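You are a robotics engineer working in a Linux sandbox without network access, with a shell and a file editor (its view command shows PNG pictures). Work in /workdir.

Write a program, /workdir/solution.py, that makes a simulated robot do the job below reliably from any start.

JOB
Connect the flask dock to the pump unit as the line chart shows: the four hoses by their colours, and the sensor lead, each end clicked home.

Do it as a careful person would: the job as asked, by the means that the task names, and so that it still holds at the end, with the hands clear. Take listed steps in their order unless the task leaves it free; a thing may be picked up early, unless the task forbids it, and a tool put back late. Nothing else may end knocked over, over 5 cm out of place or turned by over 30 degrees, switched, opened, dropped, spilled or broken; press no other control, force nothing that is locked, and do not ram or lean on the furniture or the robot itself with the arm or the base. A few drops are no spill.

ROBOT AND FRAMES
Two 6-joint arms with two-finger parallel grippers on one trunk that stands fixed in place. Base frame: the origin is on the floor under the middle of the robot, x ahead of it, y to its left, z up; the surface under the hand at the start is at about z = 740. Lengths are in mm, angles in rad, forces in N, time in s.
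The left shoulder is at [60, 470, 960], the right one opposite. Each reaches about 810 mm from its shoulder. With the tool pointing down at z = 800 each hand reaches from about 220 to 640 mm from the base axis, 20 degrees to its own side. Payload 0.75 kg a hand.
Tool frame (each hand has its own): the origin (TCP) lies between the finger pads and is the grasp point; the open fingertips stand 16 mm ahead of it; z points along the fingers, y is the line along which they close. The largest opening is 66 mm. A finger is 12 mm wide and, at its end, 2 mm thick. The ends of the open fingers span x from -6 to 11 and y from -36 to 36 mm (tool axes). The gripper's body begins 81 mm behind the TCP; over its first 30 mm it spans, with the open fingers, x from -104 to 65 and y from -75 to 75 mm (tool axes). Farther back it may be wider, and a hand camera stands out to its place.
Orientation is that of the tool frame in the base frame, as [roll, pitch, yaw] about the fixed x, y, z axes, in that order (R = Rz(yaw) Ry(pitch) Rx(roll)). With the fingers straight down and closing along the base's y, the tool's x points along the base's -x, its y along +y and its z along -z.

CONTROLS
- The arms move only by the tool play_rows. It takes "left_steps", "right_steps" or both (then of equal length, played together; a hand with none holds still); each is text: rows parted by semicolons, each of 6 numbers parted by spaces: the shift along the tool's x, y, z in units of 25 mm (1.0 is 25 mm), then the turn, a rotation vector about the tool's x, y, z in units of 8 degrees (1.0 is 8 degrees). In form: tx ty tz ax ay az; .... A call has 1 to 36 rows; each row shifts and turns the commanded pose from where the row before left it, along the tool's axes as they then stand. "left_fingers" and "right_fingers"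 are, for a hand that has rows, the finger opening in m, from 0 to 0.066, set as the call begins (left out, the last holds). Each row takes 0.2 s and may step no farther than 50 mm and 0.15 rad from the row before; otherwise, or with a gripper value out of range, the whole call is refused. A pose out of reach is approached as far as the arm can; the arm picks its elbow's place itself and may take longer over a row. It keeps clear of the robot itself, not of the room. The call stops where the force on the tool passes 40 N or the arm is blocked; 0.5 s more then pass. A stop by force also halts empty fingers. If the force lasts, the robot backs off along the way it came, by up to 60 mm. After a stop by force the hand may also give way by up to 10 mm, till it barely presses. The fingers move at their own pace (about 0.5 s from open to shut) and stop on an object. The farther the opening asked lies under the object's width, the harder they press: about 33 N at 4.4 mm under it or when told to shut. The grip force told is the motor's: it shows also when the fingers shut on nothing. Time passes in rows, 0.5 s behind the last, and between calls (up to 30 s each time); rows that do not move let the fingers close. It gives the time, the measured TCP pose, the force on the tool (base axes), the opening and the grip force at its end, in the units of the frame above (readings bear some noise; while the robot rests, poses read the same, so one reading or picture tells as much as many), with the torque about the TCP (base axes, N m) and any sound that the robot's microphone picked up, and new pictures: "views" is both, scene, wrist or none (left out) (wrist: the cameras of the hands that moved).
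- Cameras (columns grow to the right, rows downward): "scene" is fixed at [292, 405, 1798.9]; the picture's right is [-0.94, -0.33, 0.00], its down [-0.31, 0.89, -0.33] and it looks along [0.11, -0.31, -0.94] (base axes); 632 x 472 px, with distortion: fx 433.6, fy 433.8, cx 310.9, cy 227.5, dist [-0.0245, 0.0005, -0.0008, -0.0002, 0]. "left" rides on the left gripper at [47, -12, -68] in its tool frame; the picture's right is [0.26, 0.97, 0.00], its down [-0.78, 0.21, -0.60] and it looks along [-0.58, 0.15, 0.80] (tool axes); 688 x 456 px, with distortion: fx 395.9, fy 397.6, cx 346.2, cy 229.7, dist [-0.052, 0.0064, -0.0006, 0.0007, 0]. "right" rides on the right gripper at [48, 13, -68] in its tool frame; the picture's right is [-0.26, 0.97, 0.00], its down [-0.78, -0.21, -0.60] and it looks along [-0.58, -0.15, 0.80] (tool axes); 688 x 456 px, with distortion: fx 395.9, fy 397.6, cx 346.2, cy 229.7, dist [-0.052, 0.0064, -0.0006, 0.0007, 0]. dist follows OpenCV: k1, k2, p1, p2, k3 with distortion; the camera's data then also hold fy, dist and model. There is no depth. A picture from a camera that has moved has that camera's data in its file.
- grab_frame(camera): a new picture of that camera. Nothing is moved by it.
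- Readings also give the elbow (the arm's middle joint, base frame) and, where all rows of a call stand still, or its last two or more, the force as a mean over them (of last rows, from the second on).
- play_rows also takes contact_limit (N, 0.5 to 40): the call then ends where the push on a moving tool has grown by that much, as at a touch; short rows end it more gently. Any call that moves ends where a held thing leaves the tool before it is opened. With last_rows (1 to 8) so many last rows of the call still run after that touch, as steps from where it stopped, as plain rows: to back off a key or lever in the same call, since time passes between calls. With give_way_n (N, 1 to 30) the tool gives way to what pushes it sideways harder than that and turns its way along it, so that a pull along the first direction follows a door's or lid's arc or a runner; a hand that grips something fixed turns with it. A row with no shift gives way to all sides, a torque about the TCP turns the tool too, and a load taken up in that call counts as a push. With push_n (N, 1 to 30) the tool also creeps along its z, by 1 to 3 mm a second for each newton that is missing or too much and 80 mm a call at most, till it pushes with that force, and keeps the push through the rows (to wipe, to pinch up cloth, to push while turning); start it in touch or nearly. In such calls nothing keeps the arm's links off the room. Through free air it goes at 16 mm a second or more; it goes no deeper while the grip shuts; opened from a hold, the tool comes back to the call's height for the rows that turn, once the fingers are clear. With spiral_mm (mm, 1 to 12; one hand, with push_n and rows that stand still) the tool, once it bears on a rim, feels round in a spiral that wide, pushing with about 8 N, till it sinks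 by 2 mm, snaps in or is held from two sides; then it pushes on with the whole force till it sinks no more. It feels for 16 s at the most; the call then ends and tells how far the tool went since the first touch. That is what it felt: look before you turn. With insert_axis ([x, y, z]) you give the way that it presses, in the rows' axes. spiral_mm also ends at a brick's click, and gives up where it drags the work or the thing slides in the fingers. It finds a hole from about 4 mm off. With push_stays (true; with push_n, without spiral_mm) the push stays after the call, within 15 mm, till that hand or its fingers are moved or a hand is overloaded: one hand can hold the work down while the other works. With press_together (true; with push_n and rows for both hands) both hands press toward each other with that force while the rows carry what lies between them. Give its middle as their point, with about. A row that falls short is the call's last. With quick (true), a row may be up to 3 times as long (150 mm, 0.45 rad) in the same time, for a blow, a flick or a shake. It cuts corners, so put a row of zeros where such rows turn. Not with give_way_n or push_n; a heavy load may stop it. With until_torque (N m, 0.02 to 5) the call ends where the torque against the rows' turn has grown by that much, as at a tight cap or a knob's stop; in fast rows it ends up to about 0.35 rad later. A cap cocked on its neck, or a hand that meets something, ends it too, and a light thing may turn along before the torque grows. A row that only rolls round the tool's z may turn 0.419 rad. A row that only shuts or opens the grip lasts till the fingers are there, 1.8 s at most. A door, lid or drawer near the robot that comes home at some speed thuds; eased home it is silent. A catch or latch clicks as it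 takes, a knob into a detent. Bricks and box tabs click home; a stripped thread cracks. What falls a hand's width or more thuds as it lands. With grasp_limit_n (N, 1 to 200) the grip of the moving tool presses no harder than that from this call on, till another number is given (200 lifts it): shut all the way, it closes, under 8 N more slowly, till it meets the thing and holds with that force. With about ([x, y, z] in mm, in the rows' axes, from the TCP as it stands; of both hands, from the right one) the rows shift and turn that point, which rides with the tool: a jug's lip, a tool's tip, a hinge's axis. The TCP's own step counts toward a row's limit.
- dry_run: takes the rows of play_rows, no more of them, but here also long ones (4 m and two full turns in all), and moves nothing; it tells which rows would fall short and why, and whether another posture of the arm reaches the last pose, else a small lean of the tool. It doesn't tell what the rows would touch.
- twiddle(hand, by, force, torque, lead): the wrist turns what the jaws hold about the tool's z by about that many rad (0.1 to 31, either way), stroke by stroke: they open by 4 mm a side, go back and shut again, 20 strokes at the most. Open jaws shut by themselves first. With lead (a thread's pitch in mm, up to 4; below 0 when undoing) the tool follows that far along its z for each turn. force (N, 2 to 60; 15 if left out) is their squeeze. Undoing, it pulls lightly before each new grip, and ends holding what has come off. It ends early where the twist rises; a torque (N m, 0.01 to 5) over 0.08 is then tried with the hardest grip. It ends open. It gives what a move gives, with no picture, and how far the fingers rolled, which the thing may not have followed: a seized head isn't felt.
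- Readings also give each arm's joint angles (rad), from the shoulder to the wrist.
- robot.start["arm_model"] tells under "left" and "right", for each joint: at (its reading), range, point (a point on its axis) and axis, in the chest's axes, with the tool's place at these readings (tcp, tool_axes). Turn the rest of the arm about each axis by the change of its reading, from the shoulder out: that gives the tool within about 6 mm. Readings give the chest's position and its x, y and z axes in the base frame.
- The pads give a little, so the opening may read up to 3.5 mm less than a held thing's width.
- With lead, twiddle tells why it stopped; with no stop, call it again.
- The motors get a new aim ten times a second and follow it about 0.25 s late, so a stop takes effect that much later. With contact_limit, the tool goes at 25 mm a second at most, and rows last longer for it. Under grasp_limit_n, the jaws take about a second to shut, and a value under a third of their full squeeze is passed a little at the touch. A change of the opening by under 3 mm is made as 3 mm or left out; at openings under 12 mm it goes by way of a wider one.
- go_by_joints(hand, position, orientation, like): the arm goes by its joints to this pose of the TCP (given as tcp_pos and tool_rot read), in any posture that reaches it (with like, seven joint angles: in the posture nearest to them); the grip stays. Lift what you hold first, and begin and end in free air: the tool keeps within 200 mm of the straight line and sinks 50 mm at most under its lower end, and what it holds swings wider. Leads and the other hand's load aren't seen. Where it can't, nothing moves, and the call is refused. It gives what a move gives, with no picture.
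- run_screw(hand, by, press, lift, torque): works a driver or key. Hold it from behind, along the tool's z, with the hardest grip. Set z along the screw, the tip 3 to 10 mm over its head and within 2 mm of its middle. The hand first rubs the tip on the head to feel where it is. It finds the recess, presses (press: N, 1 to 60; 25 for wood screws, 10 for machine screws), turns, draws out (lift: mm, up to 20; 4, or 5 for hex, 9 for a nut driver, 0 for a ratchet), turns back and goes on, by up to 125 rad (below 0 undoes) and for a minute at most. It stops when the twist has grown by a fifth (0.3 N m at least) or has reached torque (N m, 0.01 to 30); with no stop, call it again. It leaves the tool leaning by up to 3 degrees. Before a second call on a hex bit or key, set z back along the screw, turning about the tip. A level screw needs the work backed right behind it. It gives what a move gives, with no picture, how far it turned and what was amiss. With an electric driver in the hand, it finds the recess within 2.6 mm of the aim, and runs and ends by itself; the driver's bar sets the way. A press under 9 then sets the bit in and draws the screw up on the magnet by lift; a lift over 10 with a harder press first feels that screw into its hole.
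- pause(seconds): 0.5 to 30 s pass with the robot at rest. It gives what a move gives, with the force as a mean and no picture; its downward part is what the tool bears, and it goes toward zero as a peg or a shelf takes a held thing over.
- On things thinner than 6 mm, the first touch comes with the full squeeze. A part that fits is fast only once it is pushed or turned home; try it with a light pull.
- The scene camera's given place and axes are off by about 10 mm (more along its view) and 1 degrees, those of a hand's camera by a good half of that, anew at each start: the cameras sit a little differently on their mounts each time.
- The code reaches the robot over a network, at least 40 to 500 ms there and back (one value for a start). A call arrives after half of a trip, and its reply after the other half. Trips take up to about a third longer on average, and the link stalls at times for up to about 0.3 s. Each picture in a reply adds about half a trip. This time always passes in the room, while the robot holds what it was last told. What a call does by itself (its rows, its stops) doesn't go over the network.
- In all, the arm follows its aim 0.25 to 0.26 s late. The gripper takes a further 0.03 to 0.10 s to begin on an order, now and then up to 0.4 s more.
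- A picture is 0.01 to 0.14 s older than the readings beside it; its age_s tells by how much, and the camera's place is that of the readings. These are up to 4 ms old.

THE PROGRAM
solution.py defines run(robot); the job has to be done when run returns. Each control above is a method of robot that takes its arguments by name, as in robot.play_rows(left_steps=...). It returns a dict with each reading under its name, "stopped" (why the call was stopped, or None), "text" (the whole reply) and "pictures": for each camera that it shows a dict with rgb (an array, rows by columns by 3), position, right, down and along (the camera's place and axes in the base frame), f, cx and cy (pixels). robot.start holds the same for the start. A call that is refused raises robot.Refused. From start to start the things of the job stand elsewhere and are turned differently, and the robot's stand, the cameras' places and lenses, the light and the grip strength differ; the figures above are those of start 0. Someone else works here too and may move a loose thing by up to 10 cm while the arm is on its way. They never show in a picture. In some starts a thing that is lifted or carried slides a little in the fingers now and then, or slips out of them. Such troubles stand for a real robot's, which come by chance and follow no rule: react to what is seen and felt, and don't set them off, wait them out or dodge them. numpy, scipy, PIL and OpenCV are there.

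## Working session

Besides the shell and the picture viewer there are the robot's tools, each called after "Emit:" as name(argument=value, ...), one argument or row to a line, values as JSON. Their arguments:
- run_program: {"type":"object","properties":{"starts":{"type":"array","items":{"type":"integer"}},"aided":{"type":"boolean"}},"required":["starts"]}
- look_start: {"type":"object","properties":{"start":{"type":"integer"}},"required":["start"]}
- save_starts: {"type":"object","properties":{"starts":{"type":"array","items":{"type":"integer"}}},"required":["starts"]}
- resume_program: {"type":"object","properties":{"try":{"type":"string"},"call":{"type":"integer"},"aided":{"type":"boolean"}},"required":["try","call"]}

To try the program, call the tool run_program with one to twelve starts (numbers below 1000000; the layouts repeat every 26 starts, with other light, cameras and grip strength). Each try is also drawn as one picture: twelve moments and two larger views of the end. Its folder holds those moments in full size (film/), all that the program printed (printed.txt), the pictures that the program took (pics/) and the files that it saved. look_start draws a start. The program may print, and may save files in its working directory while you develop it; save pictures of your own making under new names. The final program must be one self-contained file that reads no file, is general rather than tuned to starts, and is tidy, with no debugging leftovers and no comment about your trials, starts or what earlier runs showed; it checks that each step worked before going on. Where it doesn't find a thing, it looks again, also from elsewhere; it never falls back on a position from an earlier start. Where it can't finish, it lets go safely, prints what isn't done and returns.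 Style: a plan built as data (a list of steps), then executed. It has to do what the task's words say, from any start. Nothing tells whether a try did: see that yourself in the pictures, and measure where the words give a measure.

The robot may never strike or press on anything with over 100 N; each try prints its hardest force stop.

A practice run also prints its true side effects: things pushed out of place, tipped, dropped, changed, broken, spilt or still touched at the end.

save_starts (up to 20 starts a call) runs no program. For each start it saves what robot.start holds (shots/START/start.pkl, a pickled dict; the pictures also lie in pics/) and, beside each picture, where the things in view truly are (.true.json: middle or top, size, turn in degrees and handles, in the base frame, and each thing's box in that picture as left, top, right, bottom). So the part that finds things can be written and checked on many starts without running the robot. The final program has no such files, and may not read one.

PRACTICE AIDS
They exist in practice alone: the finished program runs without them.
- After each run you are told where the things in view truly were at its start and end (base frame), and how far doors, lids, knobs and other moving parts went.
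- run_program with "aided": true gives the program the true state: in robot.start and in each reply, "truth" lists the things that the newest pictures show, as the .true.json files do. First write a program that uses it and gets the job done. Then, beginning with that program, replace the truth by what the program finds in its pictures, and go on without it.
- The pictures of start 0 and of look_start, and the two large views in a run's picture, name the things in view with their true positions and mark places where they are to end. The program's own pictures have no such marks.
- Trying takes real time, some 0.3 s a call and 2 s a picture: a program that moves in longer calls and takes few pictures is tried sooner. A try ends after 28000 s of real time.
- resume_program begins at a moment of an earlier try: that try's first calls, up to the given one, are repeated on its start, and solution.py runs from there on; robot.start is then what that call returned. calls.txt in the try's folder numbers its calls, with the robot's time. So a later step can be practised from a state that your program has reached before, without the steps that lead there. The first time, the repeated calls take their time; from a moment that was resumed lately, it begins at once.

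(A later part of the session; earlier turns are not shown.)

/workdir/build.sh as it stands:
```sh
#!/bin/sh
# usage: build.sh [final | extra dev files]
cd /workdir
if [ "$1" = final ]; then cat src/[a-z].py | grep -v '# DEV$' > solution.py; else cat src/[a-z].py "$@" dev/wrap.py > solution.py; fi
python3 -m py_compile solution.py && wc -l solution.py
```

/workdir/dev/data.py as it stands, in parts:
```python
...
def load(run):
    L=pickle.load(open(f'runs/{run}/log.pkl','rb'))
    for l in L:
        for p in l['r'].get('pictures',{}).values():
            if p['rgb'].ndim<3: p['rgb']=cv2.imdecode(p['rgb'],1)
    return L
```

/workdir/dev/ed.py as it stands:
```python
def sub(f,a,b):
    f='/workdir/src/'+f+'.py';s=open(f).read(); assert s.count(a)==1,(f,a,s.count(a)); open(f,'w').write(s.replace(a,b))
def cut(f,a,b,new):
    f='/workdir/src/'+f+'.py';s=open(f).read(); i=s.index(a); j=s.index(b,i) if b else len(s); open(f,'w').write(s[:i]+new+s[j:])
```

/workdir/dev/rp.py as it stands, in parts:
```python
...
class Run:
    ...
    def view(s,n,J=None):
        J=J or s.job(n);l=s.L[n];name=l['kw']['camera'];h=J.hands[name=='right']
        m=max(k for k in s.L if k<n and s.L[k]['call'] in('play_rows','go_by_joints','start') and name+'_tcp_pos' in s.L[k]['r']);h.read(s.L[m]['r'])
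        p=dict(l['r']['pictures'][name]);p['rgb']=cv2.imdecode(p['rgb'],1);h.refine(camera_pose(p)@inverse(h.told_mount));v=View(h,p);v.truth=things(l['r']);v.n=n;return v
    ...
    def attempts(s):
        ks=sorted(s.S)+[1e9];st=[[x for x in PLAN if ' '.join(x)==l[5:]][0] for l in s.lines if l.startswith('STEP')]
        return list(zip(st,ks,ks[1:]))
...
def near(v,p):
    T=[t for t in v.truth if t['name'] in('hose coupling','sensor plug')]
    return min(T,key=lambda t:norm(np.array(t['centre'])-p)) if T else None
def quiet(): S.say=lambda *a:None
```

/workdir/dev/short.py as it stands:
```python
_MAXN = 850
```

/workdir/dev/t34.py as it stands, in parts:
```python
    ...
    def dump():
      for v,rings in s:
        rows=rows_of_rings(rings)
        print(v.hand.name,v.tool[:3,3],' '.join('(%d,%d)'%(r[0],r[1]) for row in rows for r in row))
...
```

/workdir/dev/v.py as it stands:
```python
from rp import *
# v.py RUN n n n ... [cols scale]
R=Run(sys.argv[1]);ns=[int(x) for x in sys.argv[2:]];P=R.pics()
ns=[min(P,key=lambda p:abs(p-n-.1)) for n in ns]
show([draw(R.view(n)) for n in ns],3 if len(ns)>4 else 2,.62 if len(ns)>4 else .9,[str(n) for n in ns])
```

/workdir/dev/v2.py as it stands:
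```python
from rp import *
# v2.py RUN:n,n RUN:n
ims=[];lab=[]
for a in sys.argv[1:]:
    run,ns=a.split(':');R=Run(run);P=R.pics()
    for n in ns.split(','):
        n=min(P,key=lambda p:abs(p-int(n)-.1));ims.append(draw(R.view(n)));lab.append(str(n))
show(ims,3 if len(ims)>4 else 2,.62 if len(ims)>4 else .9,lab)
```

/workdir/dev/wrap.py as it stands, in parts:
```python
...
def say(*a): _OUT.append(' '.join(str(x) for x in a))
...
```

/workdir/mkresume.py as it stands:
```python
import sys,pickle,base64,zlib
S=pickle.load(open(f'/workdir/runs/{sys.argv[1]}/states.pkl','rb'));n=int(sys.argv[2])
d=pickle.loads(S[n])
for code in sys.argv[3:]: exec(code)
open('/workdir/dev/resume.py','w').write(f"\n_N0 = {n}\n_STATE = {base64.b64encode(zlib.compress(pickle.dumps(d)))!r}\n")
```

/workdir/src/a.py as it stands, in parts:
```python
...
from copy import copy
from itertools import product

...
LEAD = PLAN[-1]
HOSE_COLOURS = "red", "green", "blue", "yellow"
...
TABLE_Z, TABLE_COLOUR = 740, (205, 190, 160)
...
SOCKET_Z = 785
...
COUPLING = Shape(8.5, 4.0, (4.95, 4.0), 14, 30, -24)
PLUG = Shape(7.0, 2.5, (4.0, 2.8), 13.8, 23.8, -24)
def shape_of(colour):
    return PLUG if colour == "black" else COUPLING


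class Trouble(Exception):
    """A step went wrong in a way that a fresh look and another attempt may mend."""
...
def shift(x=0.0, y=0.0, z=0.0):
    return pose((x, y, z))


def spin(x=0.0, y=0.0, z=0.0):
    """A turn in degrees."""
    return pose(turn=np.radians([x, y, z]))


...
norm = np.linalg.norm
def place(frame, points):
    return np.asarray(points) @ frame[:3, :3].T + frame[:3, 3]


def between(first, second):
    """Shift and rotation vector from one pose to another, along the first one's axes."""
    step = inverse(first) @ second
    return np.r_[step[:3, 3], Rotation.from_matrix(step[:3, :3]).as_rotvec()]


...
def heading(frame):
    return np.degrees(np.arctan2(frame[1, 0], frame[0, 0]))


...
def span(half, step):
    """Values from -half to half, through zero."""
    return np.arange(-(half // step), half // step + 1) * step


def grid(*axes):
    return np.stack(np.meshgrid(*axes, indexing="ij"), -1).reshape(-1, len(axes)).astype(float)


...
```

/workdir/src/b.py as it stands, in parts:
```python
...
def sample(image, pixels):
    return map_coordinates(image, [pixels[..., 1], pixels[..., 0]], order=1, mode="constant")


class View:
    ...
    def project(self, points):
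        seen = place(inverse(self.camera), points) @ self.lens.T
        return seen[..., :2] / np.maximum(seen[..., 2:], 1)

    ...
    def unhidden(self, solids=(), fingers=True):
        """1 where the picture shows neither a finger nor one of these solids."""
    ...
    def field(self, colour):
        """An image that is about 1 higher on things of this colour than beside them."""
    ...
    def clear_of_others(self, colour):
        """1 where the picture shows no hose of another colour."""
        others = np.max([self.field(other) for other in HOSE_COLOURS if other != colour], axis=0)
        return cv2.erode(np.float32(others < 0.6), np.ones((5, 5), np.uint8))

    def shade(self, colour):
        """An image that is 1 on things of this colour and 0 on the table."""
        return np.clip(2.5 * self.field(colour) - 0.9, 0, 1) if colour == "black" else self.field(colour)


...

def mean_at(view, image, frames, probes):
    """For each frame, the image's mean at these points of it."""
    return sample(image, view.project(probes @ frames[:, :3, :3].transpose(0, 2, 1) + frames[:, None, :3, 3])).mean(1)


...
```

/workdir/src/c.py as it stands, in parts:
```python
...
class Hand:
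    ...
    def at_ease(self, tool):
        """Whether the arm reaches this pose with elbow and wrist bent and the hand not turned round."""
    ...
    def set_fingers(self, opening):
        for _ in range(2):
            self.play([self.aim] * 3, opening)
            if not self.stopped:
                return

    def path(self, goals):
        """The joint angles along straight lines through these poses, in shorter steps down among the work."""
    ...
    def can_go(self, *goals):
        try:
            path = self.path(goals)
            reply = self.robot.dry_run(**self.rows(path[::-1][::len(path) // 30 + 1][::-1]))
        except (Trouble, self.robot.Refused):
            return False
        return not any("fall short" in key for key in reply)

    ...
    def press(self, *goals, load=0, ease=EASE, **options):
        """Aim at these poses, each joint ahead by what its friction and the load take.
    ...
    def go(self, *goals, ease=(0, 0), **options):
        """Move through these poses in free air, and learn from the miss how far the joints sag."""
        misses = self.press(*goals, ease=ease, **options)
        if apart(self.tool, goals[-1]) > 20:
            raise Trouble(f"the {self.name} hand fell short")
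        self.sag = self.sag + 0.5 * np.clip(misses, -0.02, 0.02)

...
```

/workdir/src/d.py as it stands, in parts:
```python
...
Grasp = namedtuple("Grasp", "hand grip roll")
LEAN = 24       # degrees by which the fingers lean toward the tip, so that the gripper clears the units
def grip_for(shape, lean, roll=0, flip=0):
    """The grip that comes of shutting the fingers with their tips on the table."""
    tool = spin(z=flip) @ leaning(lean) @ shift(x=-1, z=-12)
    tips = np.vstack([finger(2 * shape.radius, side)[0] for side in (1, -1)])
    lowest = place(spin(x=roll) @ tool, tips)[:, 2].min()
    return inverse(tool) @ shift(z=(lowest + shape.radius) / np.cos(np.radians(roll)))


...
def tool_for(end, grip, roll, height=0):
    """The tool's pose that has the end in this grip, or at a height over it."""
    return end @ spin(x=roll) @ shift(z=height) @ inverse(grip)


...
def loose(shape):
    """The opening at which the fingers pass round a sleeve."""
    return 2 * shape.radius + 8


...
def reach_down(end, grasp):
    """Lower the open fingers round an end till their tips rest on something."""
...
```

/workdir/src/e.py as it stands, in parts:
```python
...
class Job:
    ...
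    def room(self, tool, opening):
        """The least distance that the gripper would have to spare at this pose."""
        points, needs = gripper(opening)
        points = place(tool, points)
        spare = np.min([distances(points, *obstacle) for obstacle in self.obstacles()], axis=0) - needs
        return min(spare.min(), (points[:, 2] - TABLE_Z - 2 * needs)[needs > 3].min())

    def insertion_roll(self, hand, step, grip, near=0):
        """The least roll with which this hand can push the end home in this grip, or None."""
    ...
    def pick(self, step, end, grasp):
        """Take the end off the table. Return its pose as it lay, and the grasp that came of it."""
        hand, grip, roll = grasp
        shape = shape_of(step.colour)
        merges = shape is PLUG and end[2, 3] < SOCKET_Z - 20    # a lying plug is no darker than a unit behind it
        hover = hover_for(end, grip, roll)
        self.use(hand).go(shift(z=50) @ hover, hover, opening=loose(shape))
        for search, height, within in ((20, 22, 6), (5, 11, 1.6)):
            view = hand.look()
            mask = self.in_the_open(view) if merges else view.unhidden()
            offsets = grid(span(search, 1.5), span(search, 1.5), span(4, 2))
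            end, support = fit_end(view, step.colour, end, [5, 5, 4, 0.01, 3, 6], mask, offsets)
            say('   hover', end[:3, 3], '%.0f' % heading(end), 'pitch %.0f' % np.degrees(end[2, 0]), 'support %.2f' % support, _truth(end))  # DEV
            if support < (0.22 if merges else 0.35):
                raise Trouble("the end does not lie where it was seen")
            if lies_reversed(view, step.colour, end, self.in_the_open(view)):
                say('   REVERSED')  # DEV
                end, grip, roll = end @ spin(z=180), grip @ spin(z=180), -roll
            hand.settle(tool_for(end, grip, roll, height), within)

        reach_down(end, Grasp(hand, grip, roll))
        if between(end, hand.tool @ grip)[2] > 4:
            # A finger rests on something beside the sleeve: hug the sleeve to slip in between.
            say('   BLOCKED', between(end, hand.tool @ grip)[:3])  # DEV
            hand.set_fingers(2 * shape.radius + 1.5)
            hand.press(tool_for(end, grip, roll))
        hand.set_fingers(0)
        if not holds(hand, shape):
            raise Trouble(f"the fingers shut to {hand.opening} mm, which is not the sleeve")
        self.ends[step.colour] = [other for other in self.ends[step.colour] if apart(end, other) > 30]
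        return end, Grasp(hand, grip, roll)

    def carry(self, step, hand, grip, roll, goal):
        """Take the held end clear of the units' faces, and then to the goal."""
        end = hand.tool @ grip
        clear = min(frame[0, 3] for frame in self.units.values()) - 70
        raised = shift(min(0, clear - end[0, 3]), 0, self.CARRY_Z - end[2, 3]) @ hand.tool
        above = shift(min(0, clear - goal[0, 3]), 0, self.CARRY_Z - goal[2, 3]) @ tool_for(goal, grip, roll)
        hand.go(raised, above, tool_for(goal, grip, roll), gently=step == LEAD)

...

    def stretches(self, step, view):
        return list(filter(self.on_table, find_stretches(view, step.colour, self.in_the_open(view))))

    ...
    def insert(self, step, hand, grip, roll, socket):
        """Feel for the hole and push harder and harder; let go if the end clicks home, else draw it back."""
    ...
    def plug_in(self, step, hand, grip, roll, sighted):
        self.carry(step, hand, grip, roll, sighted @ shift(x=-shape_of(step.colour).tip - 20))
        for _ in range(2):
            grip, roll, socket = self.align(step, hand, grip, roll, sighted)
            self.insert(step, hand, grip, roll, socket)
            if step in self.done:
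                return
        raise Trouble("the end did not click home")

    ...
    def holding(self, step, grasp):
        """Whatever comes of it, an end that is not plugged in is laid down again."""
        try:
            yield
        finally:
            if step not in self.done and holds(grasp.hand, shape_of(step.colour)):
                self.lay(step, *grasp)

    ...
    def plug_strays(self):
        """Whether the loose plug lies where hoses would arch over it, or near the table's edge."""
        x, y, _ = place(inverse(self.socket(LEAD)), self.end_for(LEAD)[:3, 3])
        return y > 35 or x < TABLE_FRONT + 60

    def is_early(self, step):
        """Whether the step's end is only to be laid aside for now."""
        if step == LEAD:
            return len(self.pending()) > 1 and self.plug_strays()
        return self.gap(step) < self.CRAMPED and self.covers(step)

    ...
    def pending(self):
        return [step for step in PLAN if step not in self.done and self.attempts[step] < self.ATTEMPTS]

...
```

View /workdir/view/m.png

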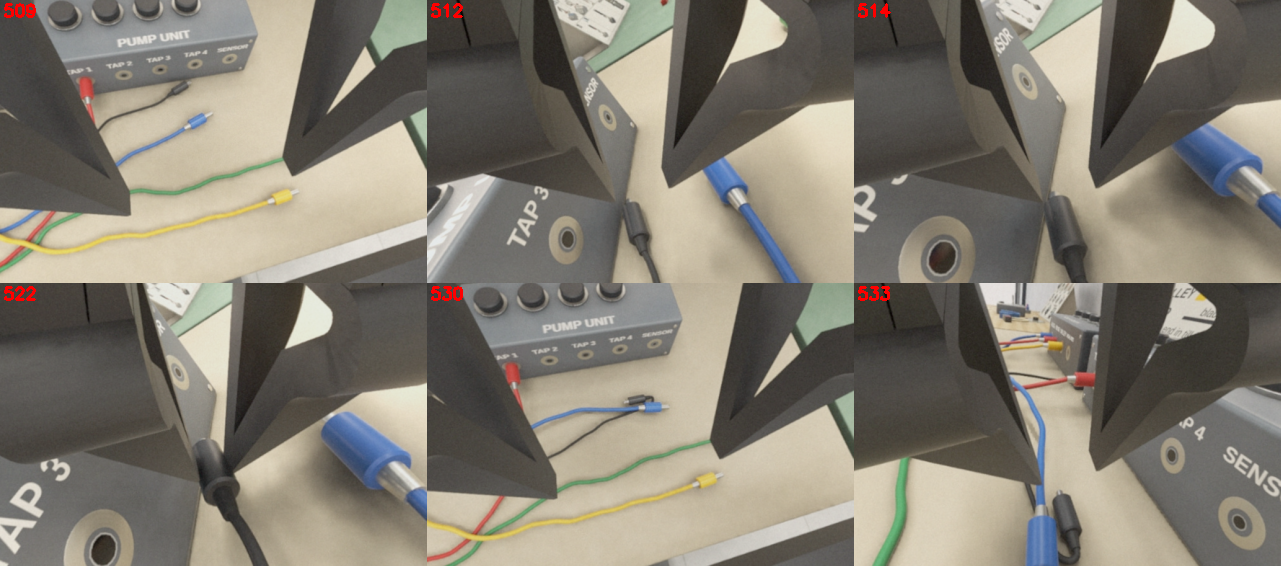

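```bash
cd /workdir && ./sc 032_start125 183 | head -24; cat > dev/t42.py <<'E'
from rp import *
import re
quiet()
def hug(view,colour,end):
    shape=shape_of(colour)
    out={}
    for other in (*HOSE_COLOURS,'black'):
        if other==colour: continue
        sh=view.shade(other)*view.clear_of_others(other)*view.unhidden()
        best=0
        for side in(1,-1):
            pts=grid(span(8,2),side*(shape.radius+np.arange(0,5,.5)),[2-shape.radius]).reshape(9,-1,3)
            best=max(best,sample(sh,view.project(place(end,pts))).max(1).mean())
        out[other]=best
    return out
res=[]
for run in sorted(os.path.basename(p) for p in glob.glob('runs/032_*')):
    R=Run(run);L=R.lines;col=None;k=0
    for i,l in enumerate(L):
        if l.startswith('STEP'): col=l.split()[1];k=0
        if l.startswith('   hover'):
            n=int(L[i-1].split()[0]);k+=1
            m=re.match(r'\s+hover \[(.*)\] (-?\d+) pitch (-?\d+)',l);p=[float(x) for x in m.group(1).split()]
            end=shift(*p)@spin(z=float(m.group(2)))@spin(y=-float(m.group(3)))
            v=R.view(n);h=hug(v,col,end);o=max(h,key=h.get)
            res.append((run,n,k,col,end,h))
            if h[o]>.2: print(run,n,k,col,o,'%.2f'%h[o])
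pickle.dump(res,open('dev/t42.pkl','wb'));print(len(res))
E
python3 dev/t42.py
```

```text
 checkpoint 183
 grasp left roll 7 at [ 1.7 0. 13.6] lean 24.0 yaw 0.0 corner 6.6 -3.3
185 park/press r t357 [ 301.9 -392.5 1050.1] F [5 2 1] op 65.6 
186 sight/press l t361 [440.7 35.6 809.7] F [-5 7 1] op 65.3 
188 sight/press l t363 [402.6 36. 869.1] F [ 3 -5 -2] op 65.3 
 socket [505.5 44.5 786.3] [-0.4 -0.6 -1. ] hits 160/160
189 pick/press l t369 [417.6 -38.9 829.2] F [ 1 -2 1] op 25.3 
 hover [424.9 -81.7 749.2] -80 pitch 1 support 1.00 TRUE [433, -81, 749] tilt 90
191 settle/press l t372 [424.6 -80.8 781.8] F [-6 9 1] op 25.3 
 hover [425.1 -81.9 749.3] -80 pitch 1 support 1.00 TRUE [433, -81, 749] tilt 90
193 settle/press l t375 [428.6 -81.2 773. ] F [-7 9 2] op 25.3 
194 settle/press l t377 [425.2 -81.8 772.1] F [ 3 -4 -3] op 25.3 
195 reach_down/press l t379 [428.1 -81.9 765. ] F [-5 7 2] op 25.3 
196 reach_down/press l t381 [429.1 -82.3 762.3] F [-6 7 2] op 25.3 
197 reach_down/press l t383 [429.5 -82.6 762.4] F [ 0 -1 -2] op 25.3 
198 pick/set_fingers l t385 [429.2 -82.2 762.2] F [0 0 1] op 15.7 
199 press l t386 [425.2 -82.7 788.6] F [ 6 -9 -4] op 15.7 
 grip at [ 2.5 0. 15. ] lean 23.0 yaw -0.2 corner 6.7 -1.8 support 0.82
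 insertion roll 0
201 carry/press l t392 [454.9 40.2 800.1] F [-5 6 1] op 15.4 
 grip at [ 2.5 0.1 14.3] lean 22.9 yaw -0.4 corner 7.0 -2.5 support 0.82
 socket [505.5 44.4 786.3] [-0.4 -0.6 -1. ] hits 62/98
 miss [-20.7 0.5 1.8] [-0.2 -0. ] TRUE [462, 46, 788] tilt 89
203 settle/press l t395 [472.1 40.2 798.9] F [-6 6 0] op 15.4 
032_start113 58 2 red black 0.51
032_start113 81 1 red black 0.32
032_start113 83 2 red black 0.91
032_start113 113 2 red black 0.22
032_start113 132 1 red black 0.98
032_start113 134 2 red black 1.00
032_start113 153 1 red black 0.60
032_start113 155 2 red black 0.98
032_start113 203 1 green yellow 1.00
032_start113 205 2 green yellow 1.00
032_start113 237 1 green black 0.60
032_start113 239 2 green black 0.99
032_start113 267 1 blue black 0.76
032_start113 269 2 blue black 1.00
032_start113 304 1 blue black 0.88
032_start113 306 2 blue black 1.00
032_start113 333 1 yellow black 0.90
032_start113 335 2 yellow black 1.00
032_start113 363 1 yellow black 0.35
032_start113 365 2 yellow black 1.00
032_start120 58 1 blue black 0.35
032_start120 60 2 blue black 0.88
032_start120 80 1 blue black 0.76
032_start120 82 2 blue black 1.00
032_start120 116 1 blue black 0.84
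032_start120 118 2 blue black 1.00
032_start120 147 1 red black 0.46
032_start120 149 2 red black 0.90
032_start120 182 1 red black 0.47
032_start120 184 2 red black 0.94
032_start120 211 1 yellow black 0.97
032_start120 213 2 yellow black 0.94
032_start120 235 1 yellow black 0.36
032_start120 237 2 yellow black 0.96
032_start120 265 1 yellow black 0.54
032_start120 267 2 yellow black 1.00
032_start120 298 1 green black 0.63
032_start120 300 2 green yellow 1.00
032_start120 327 1 green black 0.61
032_start120 329 2 green black 0.97
032_start122 61 1 red black 0.79
032_start122 63 2 red black 1.00
032_start122 90 1 red black 0.51
032_start122 92 2 red black 0.96
032_start122 121 1 blue black 0.62
032_start122 123 2 blue black 1.00
032_start122 154 1 blue black 0.87
032_start122 156 2 blue black 1.00
032_start122 183 1 yellow black 0.41
032_start122 185 2 yellow black 0.95
032_start122 216 1 yellow black 0.88
032_start122 218 2 yellow black 1.00
032_start122 252 1 green black 0.91
032_start122 254 2 green black 0.99
032_start122 279 1 green black 0.98
032_start122 281 2 green black 0.99
032_start122 300 1 green black 0.48
032_start122 302 2 green black 0.97
032_start123 81 1 blue black 0.61
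032_start123 83 2 blue black 1.00
032_start123 120 1 blue black 1.00
032_start123 122 2 blue black 1.00
032_start123 155 2 yellow black 1.00
032_start123 179 1 yellow black 0.31
032_start123 181 2 yellow black 0.60
032_start123 215 1 yellow black 0.47
032_start123 217 2 yellow black 0.93
032_start123 249 1 red black 0.28
032_start123 251 2 red black 0.88
032_start123 279 1 red black 0.51
032_start123 281 2 red black 0.97
032_start123 339 2 red black 0.58
032_start123 366 2 red black 0.44
032_start123 393 1 green black 0.54
032_start123 395 2 green black 1.00
032_start123 426 1 green black 0.26
032_start123 428 2 green black 0.78
032_start124 61 1 red black 0.82
032_start124 63 2 red black 0.97
032_start124 96 2 red black 0.70
032_start124 125 1 blue black 0.37
032_start124 127 2 blue black 0.86
032_start124 156 1 green black 0.61
032_start124 158 2 green black 0.57
032_start124 179 2 green black 0.59
032_start124 207 1 green black 0.27
032_start124 209 2 green black 0.33
032_start124 227 1 green black 0.25
032_start124 229 2 green black 0.73
032_start124 259 2 yellow black 0.63
032_start124 293 1 blue black 0.66
032_start124 295 2 blue black 0.97
032_start124 325 2 yellow black 0.49
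032_start125 55 1 blue black 0.81
032_start125 57 2 blue black 0.89
032_start125 78 2 blue black 0.22
032_start125 97 1 blue black 0.46
032_start125 99 2 blue black 0.99
032_start125 134 1 yellow black 0.41
032_start125 136 2 yellow black 0.47
032_start125 154 1 yellow black 0.26
032_start125 156 2 yellow black 0.99
032_start125 190 1 red black 1.00
032_start125 192 2 red black 0.89
032_start125 409 1 red black 0.58
032_start125 411 2 red black 1.00
032_start125 438 1 green black 0.72
032_start125 440 2 green black 0.99
032_start125 503 1 blue black 0.83
032_start125 505 2 blue black 1.00
032_start125 534 1 green black 0.33
032_start125 536 2 green black 0.76
032_start125 586 1 yellow black 0.24
032_start125 588 2 yellow black 0.20
032_start125 611 2 yellow black 0.35
032_start125 641 2 black yellow 0.97
032_start125 656 1 black yellow 0.33
032_start125 693 1 black yellow 0.67
032_start125 695 2 black yellow 1.00
032_start125 718 1 black yellow 1.00
032_start125 720 2 black yellow 1.00
032_start125 850 1 yellow black 1.00
032_start126 57 2 blue black 0.48
032_start126 75 1 blue black 0.75
032_start126 77 2 blue black 1.00
032_start126 97 1 blue black 0.78
032_start126 99 2 blue black 0.98
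032_start126 131 2 red black 0.50
032_start126 159 1 red black 0.26
032_start126 161 2 red black 0.37
032_start126 185 2 red black 0.46
032_start126 214 1 yellow black 1.00
032_start126 216 2 yellow black 1.00
032_start126 249 1 yellow black 0.53
032_start126 251 2 yellow black 0.99
032_start126 271 1 yellow black 0.52
032_start126 273 2 yellow black 0.97
032_start126 302 1 blue black 0.29
032_start126 304 2 blue black 0.85
032_start126 336 1 green black 0.53
032_start126 338 2 green black 0.93
032_start126 378 1 green black 0.39
032_start126 380 2 green black 0.83
032_start127 58 1 blue black 0.59
032_start127 60 2 blue black 0.79
032_start127 105 1 red black 0.53
032_start127 107 2 red black 0.96
032_start127 143 2 red black 0.44
032_start127 170 1 blue black 0.97
032_start127 172 2 blue black 1.00
032_start127 200 1 blue black 0.47
032_start127 202 2 blue black 0.99
032_start127 221 1 blue black 0.54
032_start127 223 2 blue black 0.99
032_start127 259 1 green black 0.86
032_start127 261 2 green black 1.00
032_start127 294 1 green black 0.91
032_start127 296 2 green black 0.98
032_start127 323 1 yellow black 0.45
032_start127 325 2 yellow black 0.60
032_start127 346 2 yellow black 0.66
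032_start127 376 1 yellow black 0.36
032_start127 378 2 yellow black 0.92
032_start128 60 2 blue black 0.37
032_start128 80 1 blue black 0.90
032_start128 82 2 blue black 1.00
032_start128 110 1 blue black 1.00
032_start128 112 2 blue black 1.00
032_start128 141 1 red black 0.92
032_start128 143 2 red black 1.00
032_start128 172 1 red black 0.74
032_start128 174 2 red black 0.89
032_start128 205 1 green black 0.96
032_start128 207 2 green black 1.00
032_start128 234 1 green black 0.91
032_start128 236 2 green black 1.00
032_start128 262 1 yellow black 0.68
032_start128 264 2 yellow black 1.00
032_start128 294 1 yellow black 0.97
032_start128 296 2 yellow black 1.00
032_start129 57 2 red black 0.60
032_start129 76 1 red black 0.87
032_start129 78 2 red black 1.00
032_start129 111 1 red yellow 1.00
032_start129 113 2 red yellow 1.00
032_start129 146 1 red yellow 1.00
032_start129 148 2 red yellow 1.00
032_start129 183 1 blue black 0.83
032_start129 185 2 blue black 1.00
032_start129 218 1 blue black 0.94
032_start129 220 2 blue black 1.00
032_start129 254 1 yellow black 0.98
032_start129 256 2 yellow black 1.00
032_start129 284 1 yellow black 0.51
032_start129 286 2 yellow black 1.00
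032_start129 316 1 green black 0.68
032_start129 318 2 green black 1.00
032_start129 345 1 red black 0.92
032_start129 347 2 red black 1.00
032_start129 381 1 green black 0.95
032_start129 383 2 green black 1.00
032_start129 412 1 red black 0.97
032_start129 414 2 red black 1.00
032_start129 430 1 red black 1.00
032_start129 432 2 red black 1.00
032_start129 454 2 red black 0.55
032_start130 59 1 red black 0.73
032_start130 61 2 red black 1.00
032_start130 89 1 red black 0.28
032_start130 91 2 red black 0.63
032_start130 129 1 blue black 0.99
032_start130 131 2 blue black 1.00
032_start130 161 1 blue black 0.85
032_start130 163 2 blue black 1.00
032_start130 190 1 green black 1.00
032_start130 192 2 green black 1.00
032_start130 215 1 green black 0.40
032_start130 217 2 green black 0.98
032_start130 252 1 green black 0.67
032_start130 254 2 green black 1.00
032_start130 282 1 yellow black 0.68
032_start130 284 2 yellow black 1.00
032_start130 314 1 yellow black 0.24
032_start130 316 2 yellow black 0.64
032_start138 58 2 red black 0.63
032_start138 78 1 blue black 0.60
032_start138 80 2 blue black 1.00
032_start138 108 1 red black 0.45
032_start138 110 2 red black 1.00
032_start138 143 1 blue black 0.32
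032_start138 145 2 blue black 0.69
032_start138 173 1 red black 0.95
032_start138 175 2 red black 1.00
032_start138 209 1 yellow black 0.34
032_start138 211 2 yellow black 0.83
032_start138 247 1 yellow black 0.24
032_start138 249 2 yellow black 0.62
032_start138 277 1 green black 0.44
032_start138 279 2 green black 0.64
032_start138 297 1 green black 0.27
032_start138 299 2 green black 0.89
032_start138 328 1 green black 0.32
032_start138 330 2 green black 0.60
032_start138 350 1 green black 0.31
032_start138 352 2 green black 0.37
306
```

```bash
cd /workdir && python3 dev/v2.py 032_start125:183,190,192,200,202 032_start128:110
```

```text
(no output)
```

View /workdir/view/m.png

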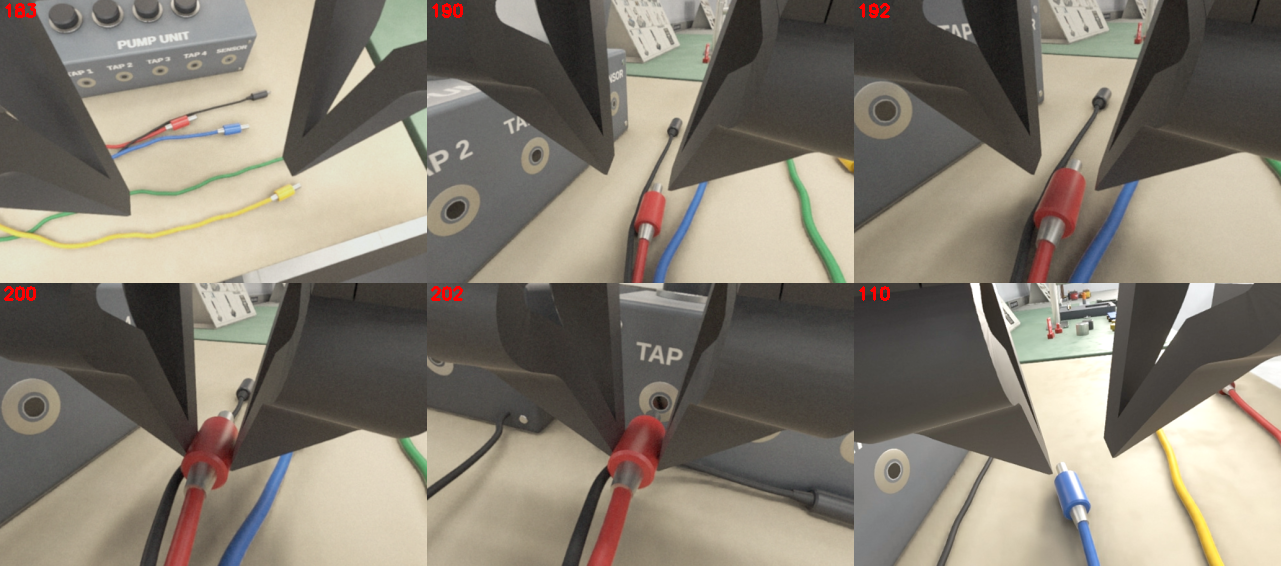

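```bash
cd /workdir && cat > dev/t43.py <<'E'
from rp import *
quiet()
def hug(view,colour,end):
    shape=shape_of(colour)
    sh=view.field('black')*view.clear_of_others('black')*view.unhidden()
    best=0
    for side in(1,-1):
        pts=grid(np.arange(-30,-15,2),side*np.arange(7,11.1,.5),[2-shape.radius]).reshape(8,-1,3)
        best=max(best,np.median(sample(sh,view.project(place(end,pts))).max(1)))
    return best
res=pickle.load(open('dev/t42.pkl','rb'));Rs={};out=[]
for run,n,k,col,end,h in res:
    if col=='black': continue
    if run not in Rs: Rs={run:Run(run)}
    v=Rs[run].view(n);out.append((hug(v,col,end),run,n,k,col))
for k in(1,2):
    o=sorted([x for x in out if x[3]==k],reverse=True);print(k,len(o),'median %.2f'%np.median([x[0] for x in o]))
    for x in o[:10]: print('%.2f'%x[0],*x[1:])
E
python3 dev/t43.py
```

```text
1 133 median 0.61
1.48 032_start126 214 1 yellow
1.42 032_start125 190 1 red
1.35 032_start127 200 1 blue
1.23 032_start122 90 1 red
1.12 032_start127 58 1 blue
1.05 032_start113 203 1 green
1.03 032_start129 146 1 red
0.96 032_start127 170 1 blue
0.95 032_start120 298 1 green
0.94 032_start128 110 1 blue
2 132 median 0.65
1.69 032_start122 92 2 red
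1.61 032_start125 192 2 red
1.58 032_start127 202 2 blue
1.58 032_start126 216 2 yellow
1.34 032_start113 205 2 green
1.20 032_start129 148 2 red
1.19 032_start129 113 2 red
1.17 032_start113 239 2 green
1.13 032_start126 99 2 blue
1.12 032_start120 300 2 green
```

```bash
cd /workdir && python3 dev/v2.py 032_start122:92 032_start127:202 032_start126:216 032_start113:205 032_start129:148 032_start127:58
```

```text
(no output)
```

View /workdir/view/m.png

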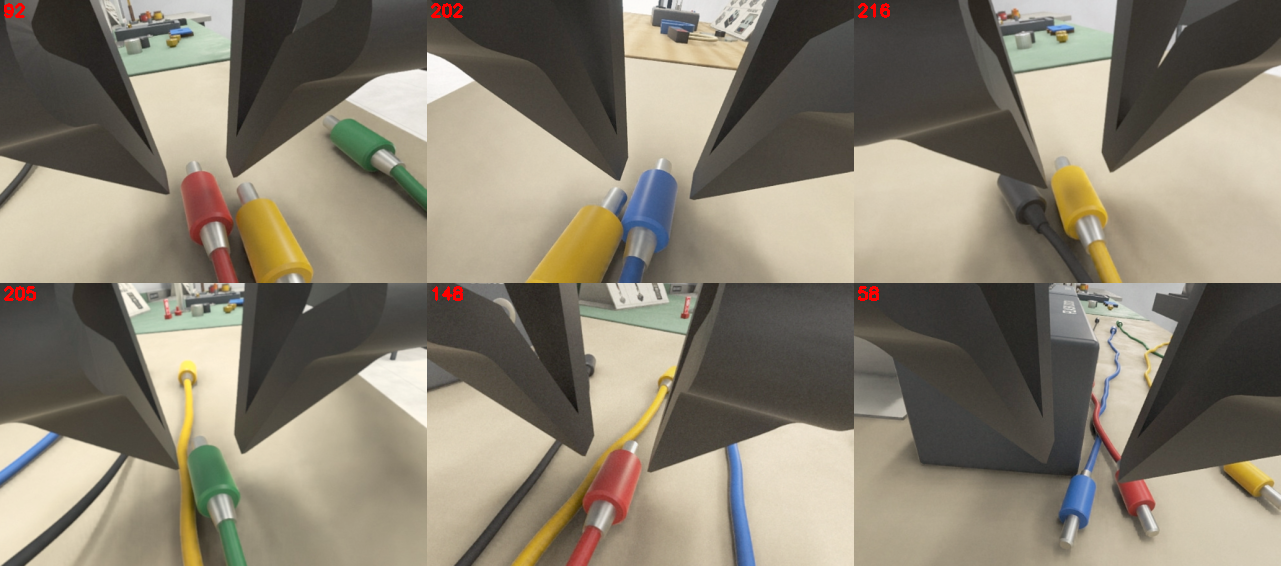

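```bash
cd /workdir && rm -rf src_old4 && cp -r src src_old4 && python3 - <<'E'
import sys;sys.path.insert(0,'dev')
from ed import *
sub('a','from itertools import product','from itertools import islice, product')
sub('b','''def mean_at(''','''def lead_lies_beside(view, end):
    """Whether something as dark as the lead runs close along a lying coupling's tail."""
    darkness = view.field("black") * view.clear_of_others("black") * view.unhidden()
    strip = grid(np.arange(-30, -15, 2), 9 + span(2, 0.5), [2 - COUPLING.radius]).reshape(8, -1, 3)
    pixels = view.project(place(end, [strip, strip * [1, -1, 1]]))
    return np.median(sample(darkness, pixels).max(2), axis=1).max() > 1.25


def mean_at(''')
cut('e','''        reach_down(end, Grasp(hand, grip, roll))
        if between''','''        hand.set_fingers(0)
        if not holds''','''        if lying and shape is COUPLING and lead_lies_beside(view, end):
            say('   HIGH')  # DEV
            hand.press(tool_for(end, grip, roll, self.OVER_LEAD))
        else:
            reach_down(end, Grasp(hand, grip, roll))
            if between(end, hand.tool @ grip)[2] > 4:
                # A finger rests on something beside the sleeve: hug the sleeve to slip in between.
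                say('   BLOCKED', between(end, hand.tool @ grip)[:3])  # DEV
                hand.set_fingers(2 * shape.radius + 1.5)
                hand.press(tool_for(end, grip, roll))
''')
E
grep -c BLOCKED runs/032_*/out.txt; grep -B6 -A6 BLOCKED runs/032_start122/out.txt runs/032_start127/out.txt runs/032_start126/out.txt | grep -E "BLOCKED|grip at|set_fing|TROUBLE" | cut -c1-150
```

```text
runs/032_start113/out.txt:1
runs/032_start120/out.txt:0
runs/032_start122/out.txt:1
runs/032_start123/out.txt:0
runs/032_start124/out.txt:1
runs/032_start125/out.txt:0
runs/032_start126/out.txt:0
runs/032_start127/out.txt:1
runs/032_start128/out.txt:0
runs/032_start129/out.txt:2
runs/032_start130/out.txt:1
runs/032_start138/out.txt:0
runs/032_start122/out.txt:   BLOCKED [0.7 0.9 4.3]
runs/032_start122/out.txt-95 pick/set_fingers r t194 [ 330.3 -227.4  764.4] F [2 2 7] op 18.2  
runs/032_start122/out.txt-97 pick/set_fingers r t198 [ 330.3 -227.3  763.9] F [-2 -6  6] op 15.2  
runs/032_start122/out.txt-   grip at [ 2.8 -0.  14.7] lean 23.9 yaw 0.6 corner 7.2 -1.8 support 0.85
runs/032_start127/out.txt:   BLOCKED [ 0.7 -1.8  6.3]
runs/032_start127/out.txt-206 pick/set_fingers l t352 [336.9 368.6 764.7] F [-2  1 21] op 20.2  
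runs/032_start127/out.txt-208 pick/set_fingers l t356 [338.8 368.4 764.3] F [-6  0 28] op 17.1  
runs/032_start127/out.txt-TROUBLE the left hand stopped in row 3 (left hand): the held thing left the tool; the commanded pose is now the measured one
runs/032_start127/out.txt-210 withdraw/set_fingers l t359 [334.6 369.2 786.6] F [-1  0  0] op 25.0  
```

```bash
cd /workdir && cp src_old4/e.py src/e.py && python3 - <<'E'
import sys;sys.path.insert(0,'dev')
from ed import *
sub('e','''        merges = shape is PLUG and end[2, 3] < SOCKET_Z - 20    # a lying plug is no darker than a unit behind it
''','''        lies = end[2, 3] < SOCKET_Z - 20
        merges = lies and shape is PLUG     # the plug is no darker than a unit behind it
''')
sub('e','''        reach_down(end, Grasp(hand, grip, roll))
        if between''','''        if lies and shape is COUPLING and lead_lies_beside(view, end):
            say('   HIGH')  # DEV
            grip = grip @ shift(z=-8)       # the fingers stay above the lead
        reach_down(end, Grasp(hand, grip, roll))
        if between''')
cut('e','''    def carry(self''','''    def stretches(self''','''    def route(self, grasp, goal):
        """The tool's poses that take the held end clear of the units' faces, and then to the goal."""
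        hand, grip, roll = grasp
        clear = min(frame[0, 3] for frame in self.units.values()) - 70
        raised, above = [shift(min(0, clear - end[0, 3]), 0, self.CARRY_Z - end[2, 3])
                         for end in (hand.tool @ grip, goal)]
        return raised @ hand.tool, above @ tool_for(goal, grip, roll), tool_for(goal, grip, roll)

    def spots(self, step, end):
        """Places on the table for a held end, those first that are bare and near."""
        socket, clutter = self.socket(step), cv2.GaussianBlur(self.clutter, (0, 0), 2)
        probes = grid(span(24, 8), span(12, 6), [0])
        turns = span(60, 15) - 45 if step == LEAD else span(120, 15)    # the lead is too short to double back
        spots = []
        for gap, y, turn in grid(np.arange(105, 220, 12), end[1, 3] + span(240, 15), turns):
            spot = shift(socket[0, 3] - gap, y, TABLE_Z + shape_of(step.colour).radius) @ spin(z=turn)
            cells = (place(spot, probes) - self.TABLE[0, 0])[:, 1::-1] / 4
            way, aside = between(end, spot), socket[1, 3] - y
            spots.append((600 * sample(clutter, cells).mean() + 0.5 * norm(way[:3]) + 35 * norm(way[3:])
                          + 0.1 * abs(turn) + (1.5 * abs(aside - 35) if step == LEAD else 0.1 * abs(aside)), spot))
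        return [spot for _, spot in sorted(spots, key=lambda spot: spot[0])]

    def layings(self, step, held):
        """Spots from which the held end can be taken in a firm grip, each with the grasp that lays it there."""
        hand, grip, roll = held
        shape = shape_of(step.colour)
        firm = grip_for(shape, LEAN)
        takers = [each for each in self.hands if self.insertion_roll(each, step, firm) is not None] or self.hands
        for spot, roll in product(self.spots(step, hand.tool @ grip), sorted({0, roll}, key=abs)):
            tool = tool_for(spot, grip, roll)
            regrasps = [tool_for(spot @ spin(z=spring), firm, 0) for spring in span(25, 25)]
            if (hand.at_ease(tool) and any(all(map(each.at_ease, regrasps)) for each in takers)
                    and self.room(tool, loose(shape)) > 0):
                yield spot, Grasp(hand, grip, roll)

    def lay(self, step, held):
        for spot, grasp in islice(self.layings(step, held), 40):
            hand, grip, roll = grasp
            route = self.route(grasp, shift(z=12) @ spot)
            if hand.can_go(*route):
                break
        else:
            raise Trouble("there is no room to lay the end down")
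        say('   lay at', spot[:3, 3], '%.0f' % heading(spot), 'roll', roll)  # DEV
        hand.go(*route, gently=step == LEAD)
        hand.press(tool_for(shift(z=3) @ spot, grip, roll))
        hand.set_fingers(loose(shape_of(step.colour)))
        hand.go(tool_for(spot, grip, roll, 70))
        self.ends[step.colour].insert(0, spot)
        self.fumbles[step] = 0

''')
sub('e','''        self.carry(step, hand, grip, roll, sighted @ shift(x=-shape_of(step.colour).tip - 20))
''','''        before = sighted @ shift(x=-shape_of(step.colour).tip - 20)
        hand.go(*self.route(Grasp(hand, grip, roll), before), gently=step == LEAD)
''')
sub('e','self.lay(step, *grasp)','self.lay(step, grasp)')
sub('e','return len(self.pending()) > 1 and self.plug_strays()','return len(self.pending()) > 1 and self.plug_strays() and self.attempts[step] < 5')
E
python3 mkresume.py 032_start125 183; echo "_MAXN = 110" >> dev/resume.py; ./build.sh dev/short.py dev/resume.py
```

```text
1455 solution.py
```

Emit:
resume_program(
  try="032_start125",
  call=183,
  aided=true,
)

```text
start 125: the program ran to its end; ended at 596 s after 110 calls; force stops 0; side effects: line house b is still touched; line filter is still touched; picture: runs/034_start125/film.png
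truly, at the start (base frame, mm): red hose middle [400.0, 213.0, 743.0]; hose coupling middle [375.0, 509.0, 748.0], turned 4.0 degrees; hose coupling middle [425.0, -83.0, 748.0], turned 2.0 degrees; green hose middle [330.0, 30.0, 743.0]; hose coupling middle [322.0, 327.0, 748.0], turned -176.0 degrees; hose coupling middle [338.0, -267.0, 748.0], turned -11.0 degrees; blue hose middle [476.0, 70.0, 743.0]; hose coupling middle [451.0, 366.0, 748.0], turned -174.0 degrees; hose coupling middle [502.0, -226.0, 748.0], turned -167.0 degrees; yellow hose middle [257.0, 52.0, 743.0]; hose coupling middle [222.0, 347.0, 748.0], turned -170.0 degrees; hose coupling middle [292.0, -243.0, 748.0], turned 5.0 degrees; sensor lead middle [473.0, -56.0, 746.0]; sensor plug middle [456.0, -294.0, 747.0], turned 13.0 degrees
truly, at the end (base frame, mm): red hose middle [360.0, 251.0, 752.0]; hose coupling middle [380.0, 539.0, 749.0], turned -9.0 degrees; hose coupling middle [477.0, 43.0, 785.0], turned 72.0 degrees; green hose middle [329.0, 30.0, 743.0]; hose coupling middle [322.0, 327.0, 749.0], turned -1.0 degrees; hose coupling middle [338.0, -267.0, 749.0], turned 1.0 degrees; blue hose middle [418.0, 158.0, 777.0]; hose coupling middle [499.0, -64.0, 785.0], turned -92.0 degrees; yellow hose middle [321.0, 68.0, 752.0]; hose coupling middle [283.0, -212.0, 749.0], turned -172.0 degrees; sensor lead middle [424.0, 40.0, 757.0]; sensor plug middle [473.0, -159.0, 747.0], turned 26.0 degrees; line chart middle [759.0, 78.0, 918.0], turned -92.0 degrees
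CUT OFF
```

```bash
cd /workdir && ./st 034_start125; grep -n "HIGH" runs/034_start125/out.txt; grep -E "ends black|STEP|HIGH|grip at|lay at" runs/034_start125/out.txt | cut -c1-120
```

```text
red TAP1 @185 l roll 7 lean 24 [424 -81 749] -80 NOROLL lay at [364 -67 748] -75 roll 0
red TAP1 @211 l roll 0 lean 24 [364 -74 748] -89 NOROLL lay at [400 -13 748] -90 roll 0
blue TAP3 @238 r roll 0 lean 24 [ 386 -107 745] -90 S p12 p18 ! p23 p20
red TAP1 @270 l roll 0 lean 24 [384 -16 749] -91
25:   HIGH
66:   HIGH
   ends black ([448, -222, 746], -84)
STEP red pump TAP 1
   HIGH
   grip at [ 3.8  0.  20.1] lean 23.3 yaw -0.3 corner 6.0 3.5 support 0.87
   lay at [364.1 -67.5 748.5] -75 roll 0
   ends black ([442, -196, 746], -59)
STEP red pump TAP 1
   HIGH
   grip at [ 4.7  0.  20. ] lean 23.1 yaw -2.6 corner 6.8 3.6 support 0.82
   lay at [400.1 -13.4 748.5] -90 roll 0
   ends black ([439, -143, 746], -98)
STEP blue pump TAP 3
   grip at [ 2.5 -0.2 13.4] lean 24.0 yaw 0.6 corner 7.4 -3.2 support 0.82
   grip at [ 2.7 -0.1 13.1] lean 21.6 yaw 0.0 corner 7.6 -3.6 support 0.86
   grip at [ 2.7 -0.1 13.2] lean 22.0 yaw -0.0 corner 7.6 -3.5 support 0.86
   ends black ([452, -158, 745], -83)
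STEP red pump TAP 1
   grip at [ 2.7  0.  13. ] lean 23.3 yaw 0.1 corner 7.7 -3.5 support 0.41
   grip at [ 2.3  0.2 13.3] lean 22.7 yaw 0.1 corner 7.2 -3.5 support 0.61
   grip at [ 2.4  0.1 13. ] lean 23.7 yaw 0.0 corner 7.5 -3.6 support 0.59
```

```bash
cd /workdir && grep PIC runs/034_start125/out.txt | head -16 | tr '\n' ';'; python3 dev/v.py 034_start125 202 211 219 229 238 270
```

```text
185 PIC r look_from/look;189 PIC l sight/look;192 PIC l pick/look;194 PIC l pick/look;203 PIC l look;211 PIC r look_from/look;215 PIC l sight/look;218 PIC l pick/look;220 PIC l pick/look;230 PIC l look;238 PIC r look_from/look;241 PIC r sight/look;244 PIC r pick/look;246 PIC r pick/look;253 PIC r look;255 PIC r align/look;
```

View /workdir/view/m.png

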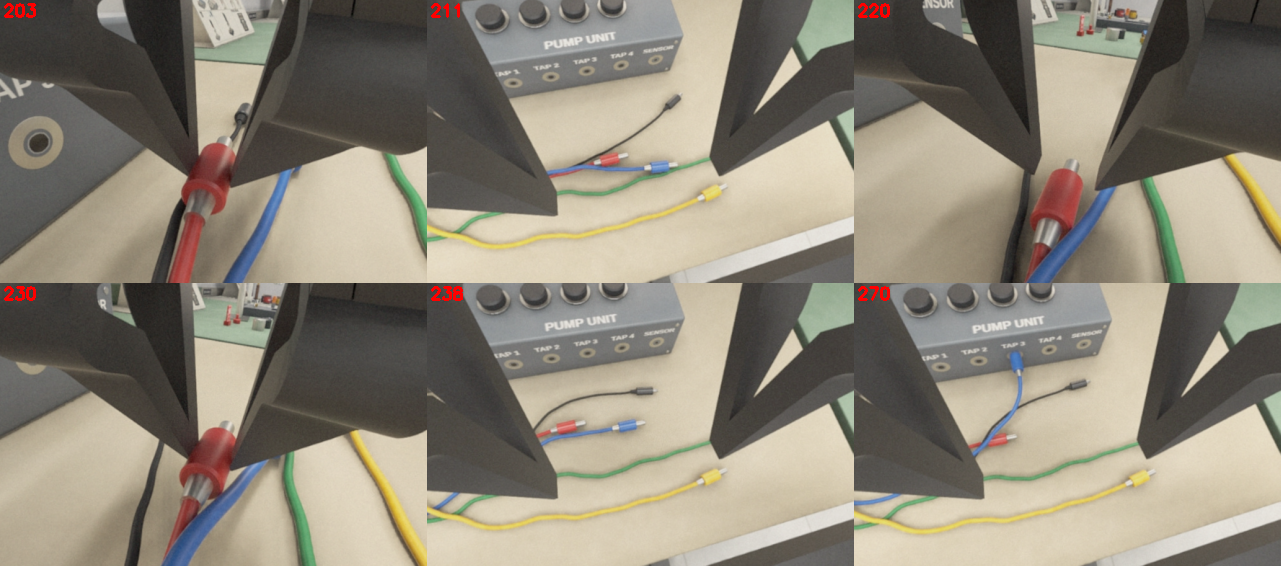

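```bash
cd /workdir && python3 - <<'E'
import sys;sys.path.insert(0,'dev')
from ed import *
sub('e','if lies and shape is COUPLING and lead_lies_beside(view, end):','if lies and shape is COUPLING and self.attempts[step] < 2 and lead_lies_beside(view, end):')
E
grep inspected runs/032_start125/out.txt | cut -c1-140; python3 mkresume.py 032_start125 844; echo "_MAXN = 200" >> dev/resume.py; ./build.sh dev/short.py dev/resume.py
```

```text
   inspected black pump SENSOR [-1.4  0.1 -0. ] support 0.91 TRUE [496, -178, 785] tilt 90
   inspected yellow pump TAP 4 [-4.7  0.2 -0.1] support 0.99 TRUE [496, -120, 785] tilt 91
   inspected blue pump TAP 3 [-2.6 -0.  -0.1] support 0.94 TRUE [499, -65, 785] tilt 91
   inspected green pump TAP 2 [-2.3 -0.1 -0.1] support 0.97 TRUE [499, -10, 785] tilt 90
   inspected red pump TAP 1 [-2.7 -0.3 -0.1] support 0.97 TRUE [498, 45, 785] tilt 90
   inspected green dock HIGHLAND [-2.3  0.1 -0. ] support 0.94 TRUE [499, 195, 785] tilt 90
   inspected yellow dock VALLEY [-2.4 -0.  -0.1] support 1.00 TRUE [499, 250, 785] tilt 91
   inspected red dock HOUSE [-2.4 -0.1 -0.1] support 1.00 TRUE [499, 305, 785] tilt 91
   inspected blue dock FILTER [-2.9 -0.2 -0.1] support 1.00 TRUE [498, 360, 785] tilt 91
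   inspected yellow pump TAP 4 [-4.7  0.2 -0.1] support 1.00 TRUE [496, -120, 785] tilt 91
1455 solution.py
```

Emit:
resume_program(
  try="032_start125",
  call=844,
  aided=true,
)

```text
start 125: the program ran to its end; ended at 2080 s after 200 calls; force stops 6, the hardest at 67 N; side effects: none; picture: runs/035_start125/film.png
truly, at the start (base frame, mm): red hose middle [400.0, 213.0, 743.0]; hose coupling middle [375.0, 509.0, 748.0], turned 4.0 degrees; hose coupling middle [425.0, -83.0, 748.0], turned 2.0 degrees; green hose middle [330.0, 30.0, 743.0]; hose coupling middle [322.0, 327.0, 748.0], turned -176.0 degrees; hose coupling middle [338.0, -267.0, 748.0], turned -11.0 degrees; blue hose middle [476.0, 70.0, 743.0]; hose coupling middle [451.0, 366.0, 748.0], turned -174.0 degrees; hose coupling middle [502.0, -226.0, 748.0], turned -167.0 degrees; yellow hose middle [257.0, 52.0, 743.0]; hose coupling middle [222.0, 347.0, 748.0], turned -170.0 degrees; hose coupling middle [292.0, -243.0, 748.0], turned 5.0 degrees; sensor lead middle [473.0, -56.0, 746.0]; sensor plug middle [456.0, -294.0, 747.0], turned 13.0 degrees
truly, at the end (base frame, mm): red hose middle [354.0, 164.0, 761.0]; hose coupling middle [499.0, 305.0, 785.0], turned -87.0 degrees; hose coupling middle [498.0, 45.0, 785.0], turned 96.0 degrees; green hose middle [351.0, 80.0, 762.0]; hose coupling middle [499.0, 195.0, 785.0], turned -90.0 degrees; hose coupling middle [499.0, -10.0, 785.0], turned -90.0 degrees; blue hose middle [386.0, 145.0, 761.0]; hose coupling middle [498.0, 360.0, 785.0], turned 71.0 degrees; hose coupling middle [499.0, -65.0, 785.0], turned 92.0 degrees; yellow hose middle [373.0, 57.0, 765.0]; hose coupling middle [498.0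, 250.0, 784.0], turned -81.0 degrees; hose coupling middle [499.0, -120.0, 785.0], turned -92.0 degrees; sensor lead middle [396.0, 75.0, 748.0]; sensor plug middle [471.0, -72.0, 747.0], turned -128.0 degrees
black to SENSOR: the end does not sit home
red to TAP 1: the left hand fell short
green to HIGHLAND: the end does not sit home
green to HIGHLAND: the left hand fell short
CUT OFF
```

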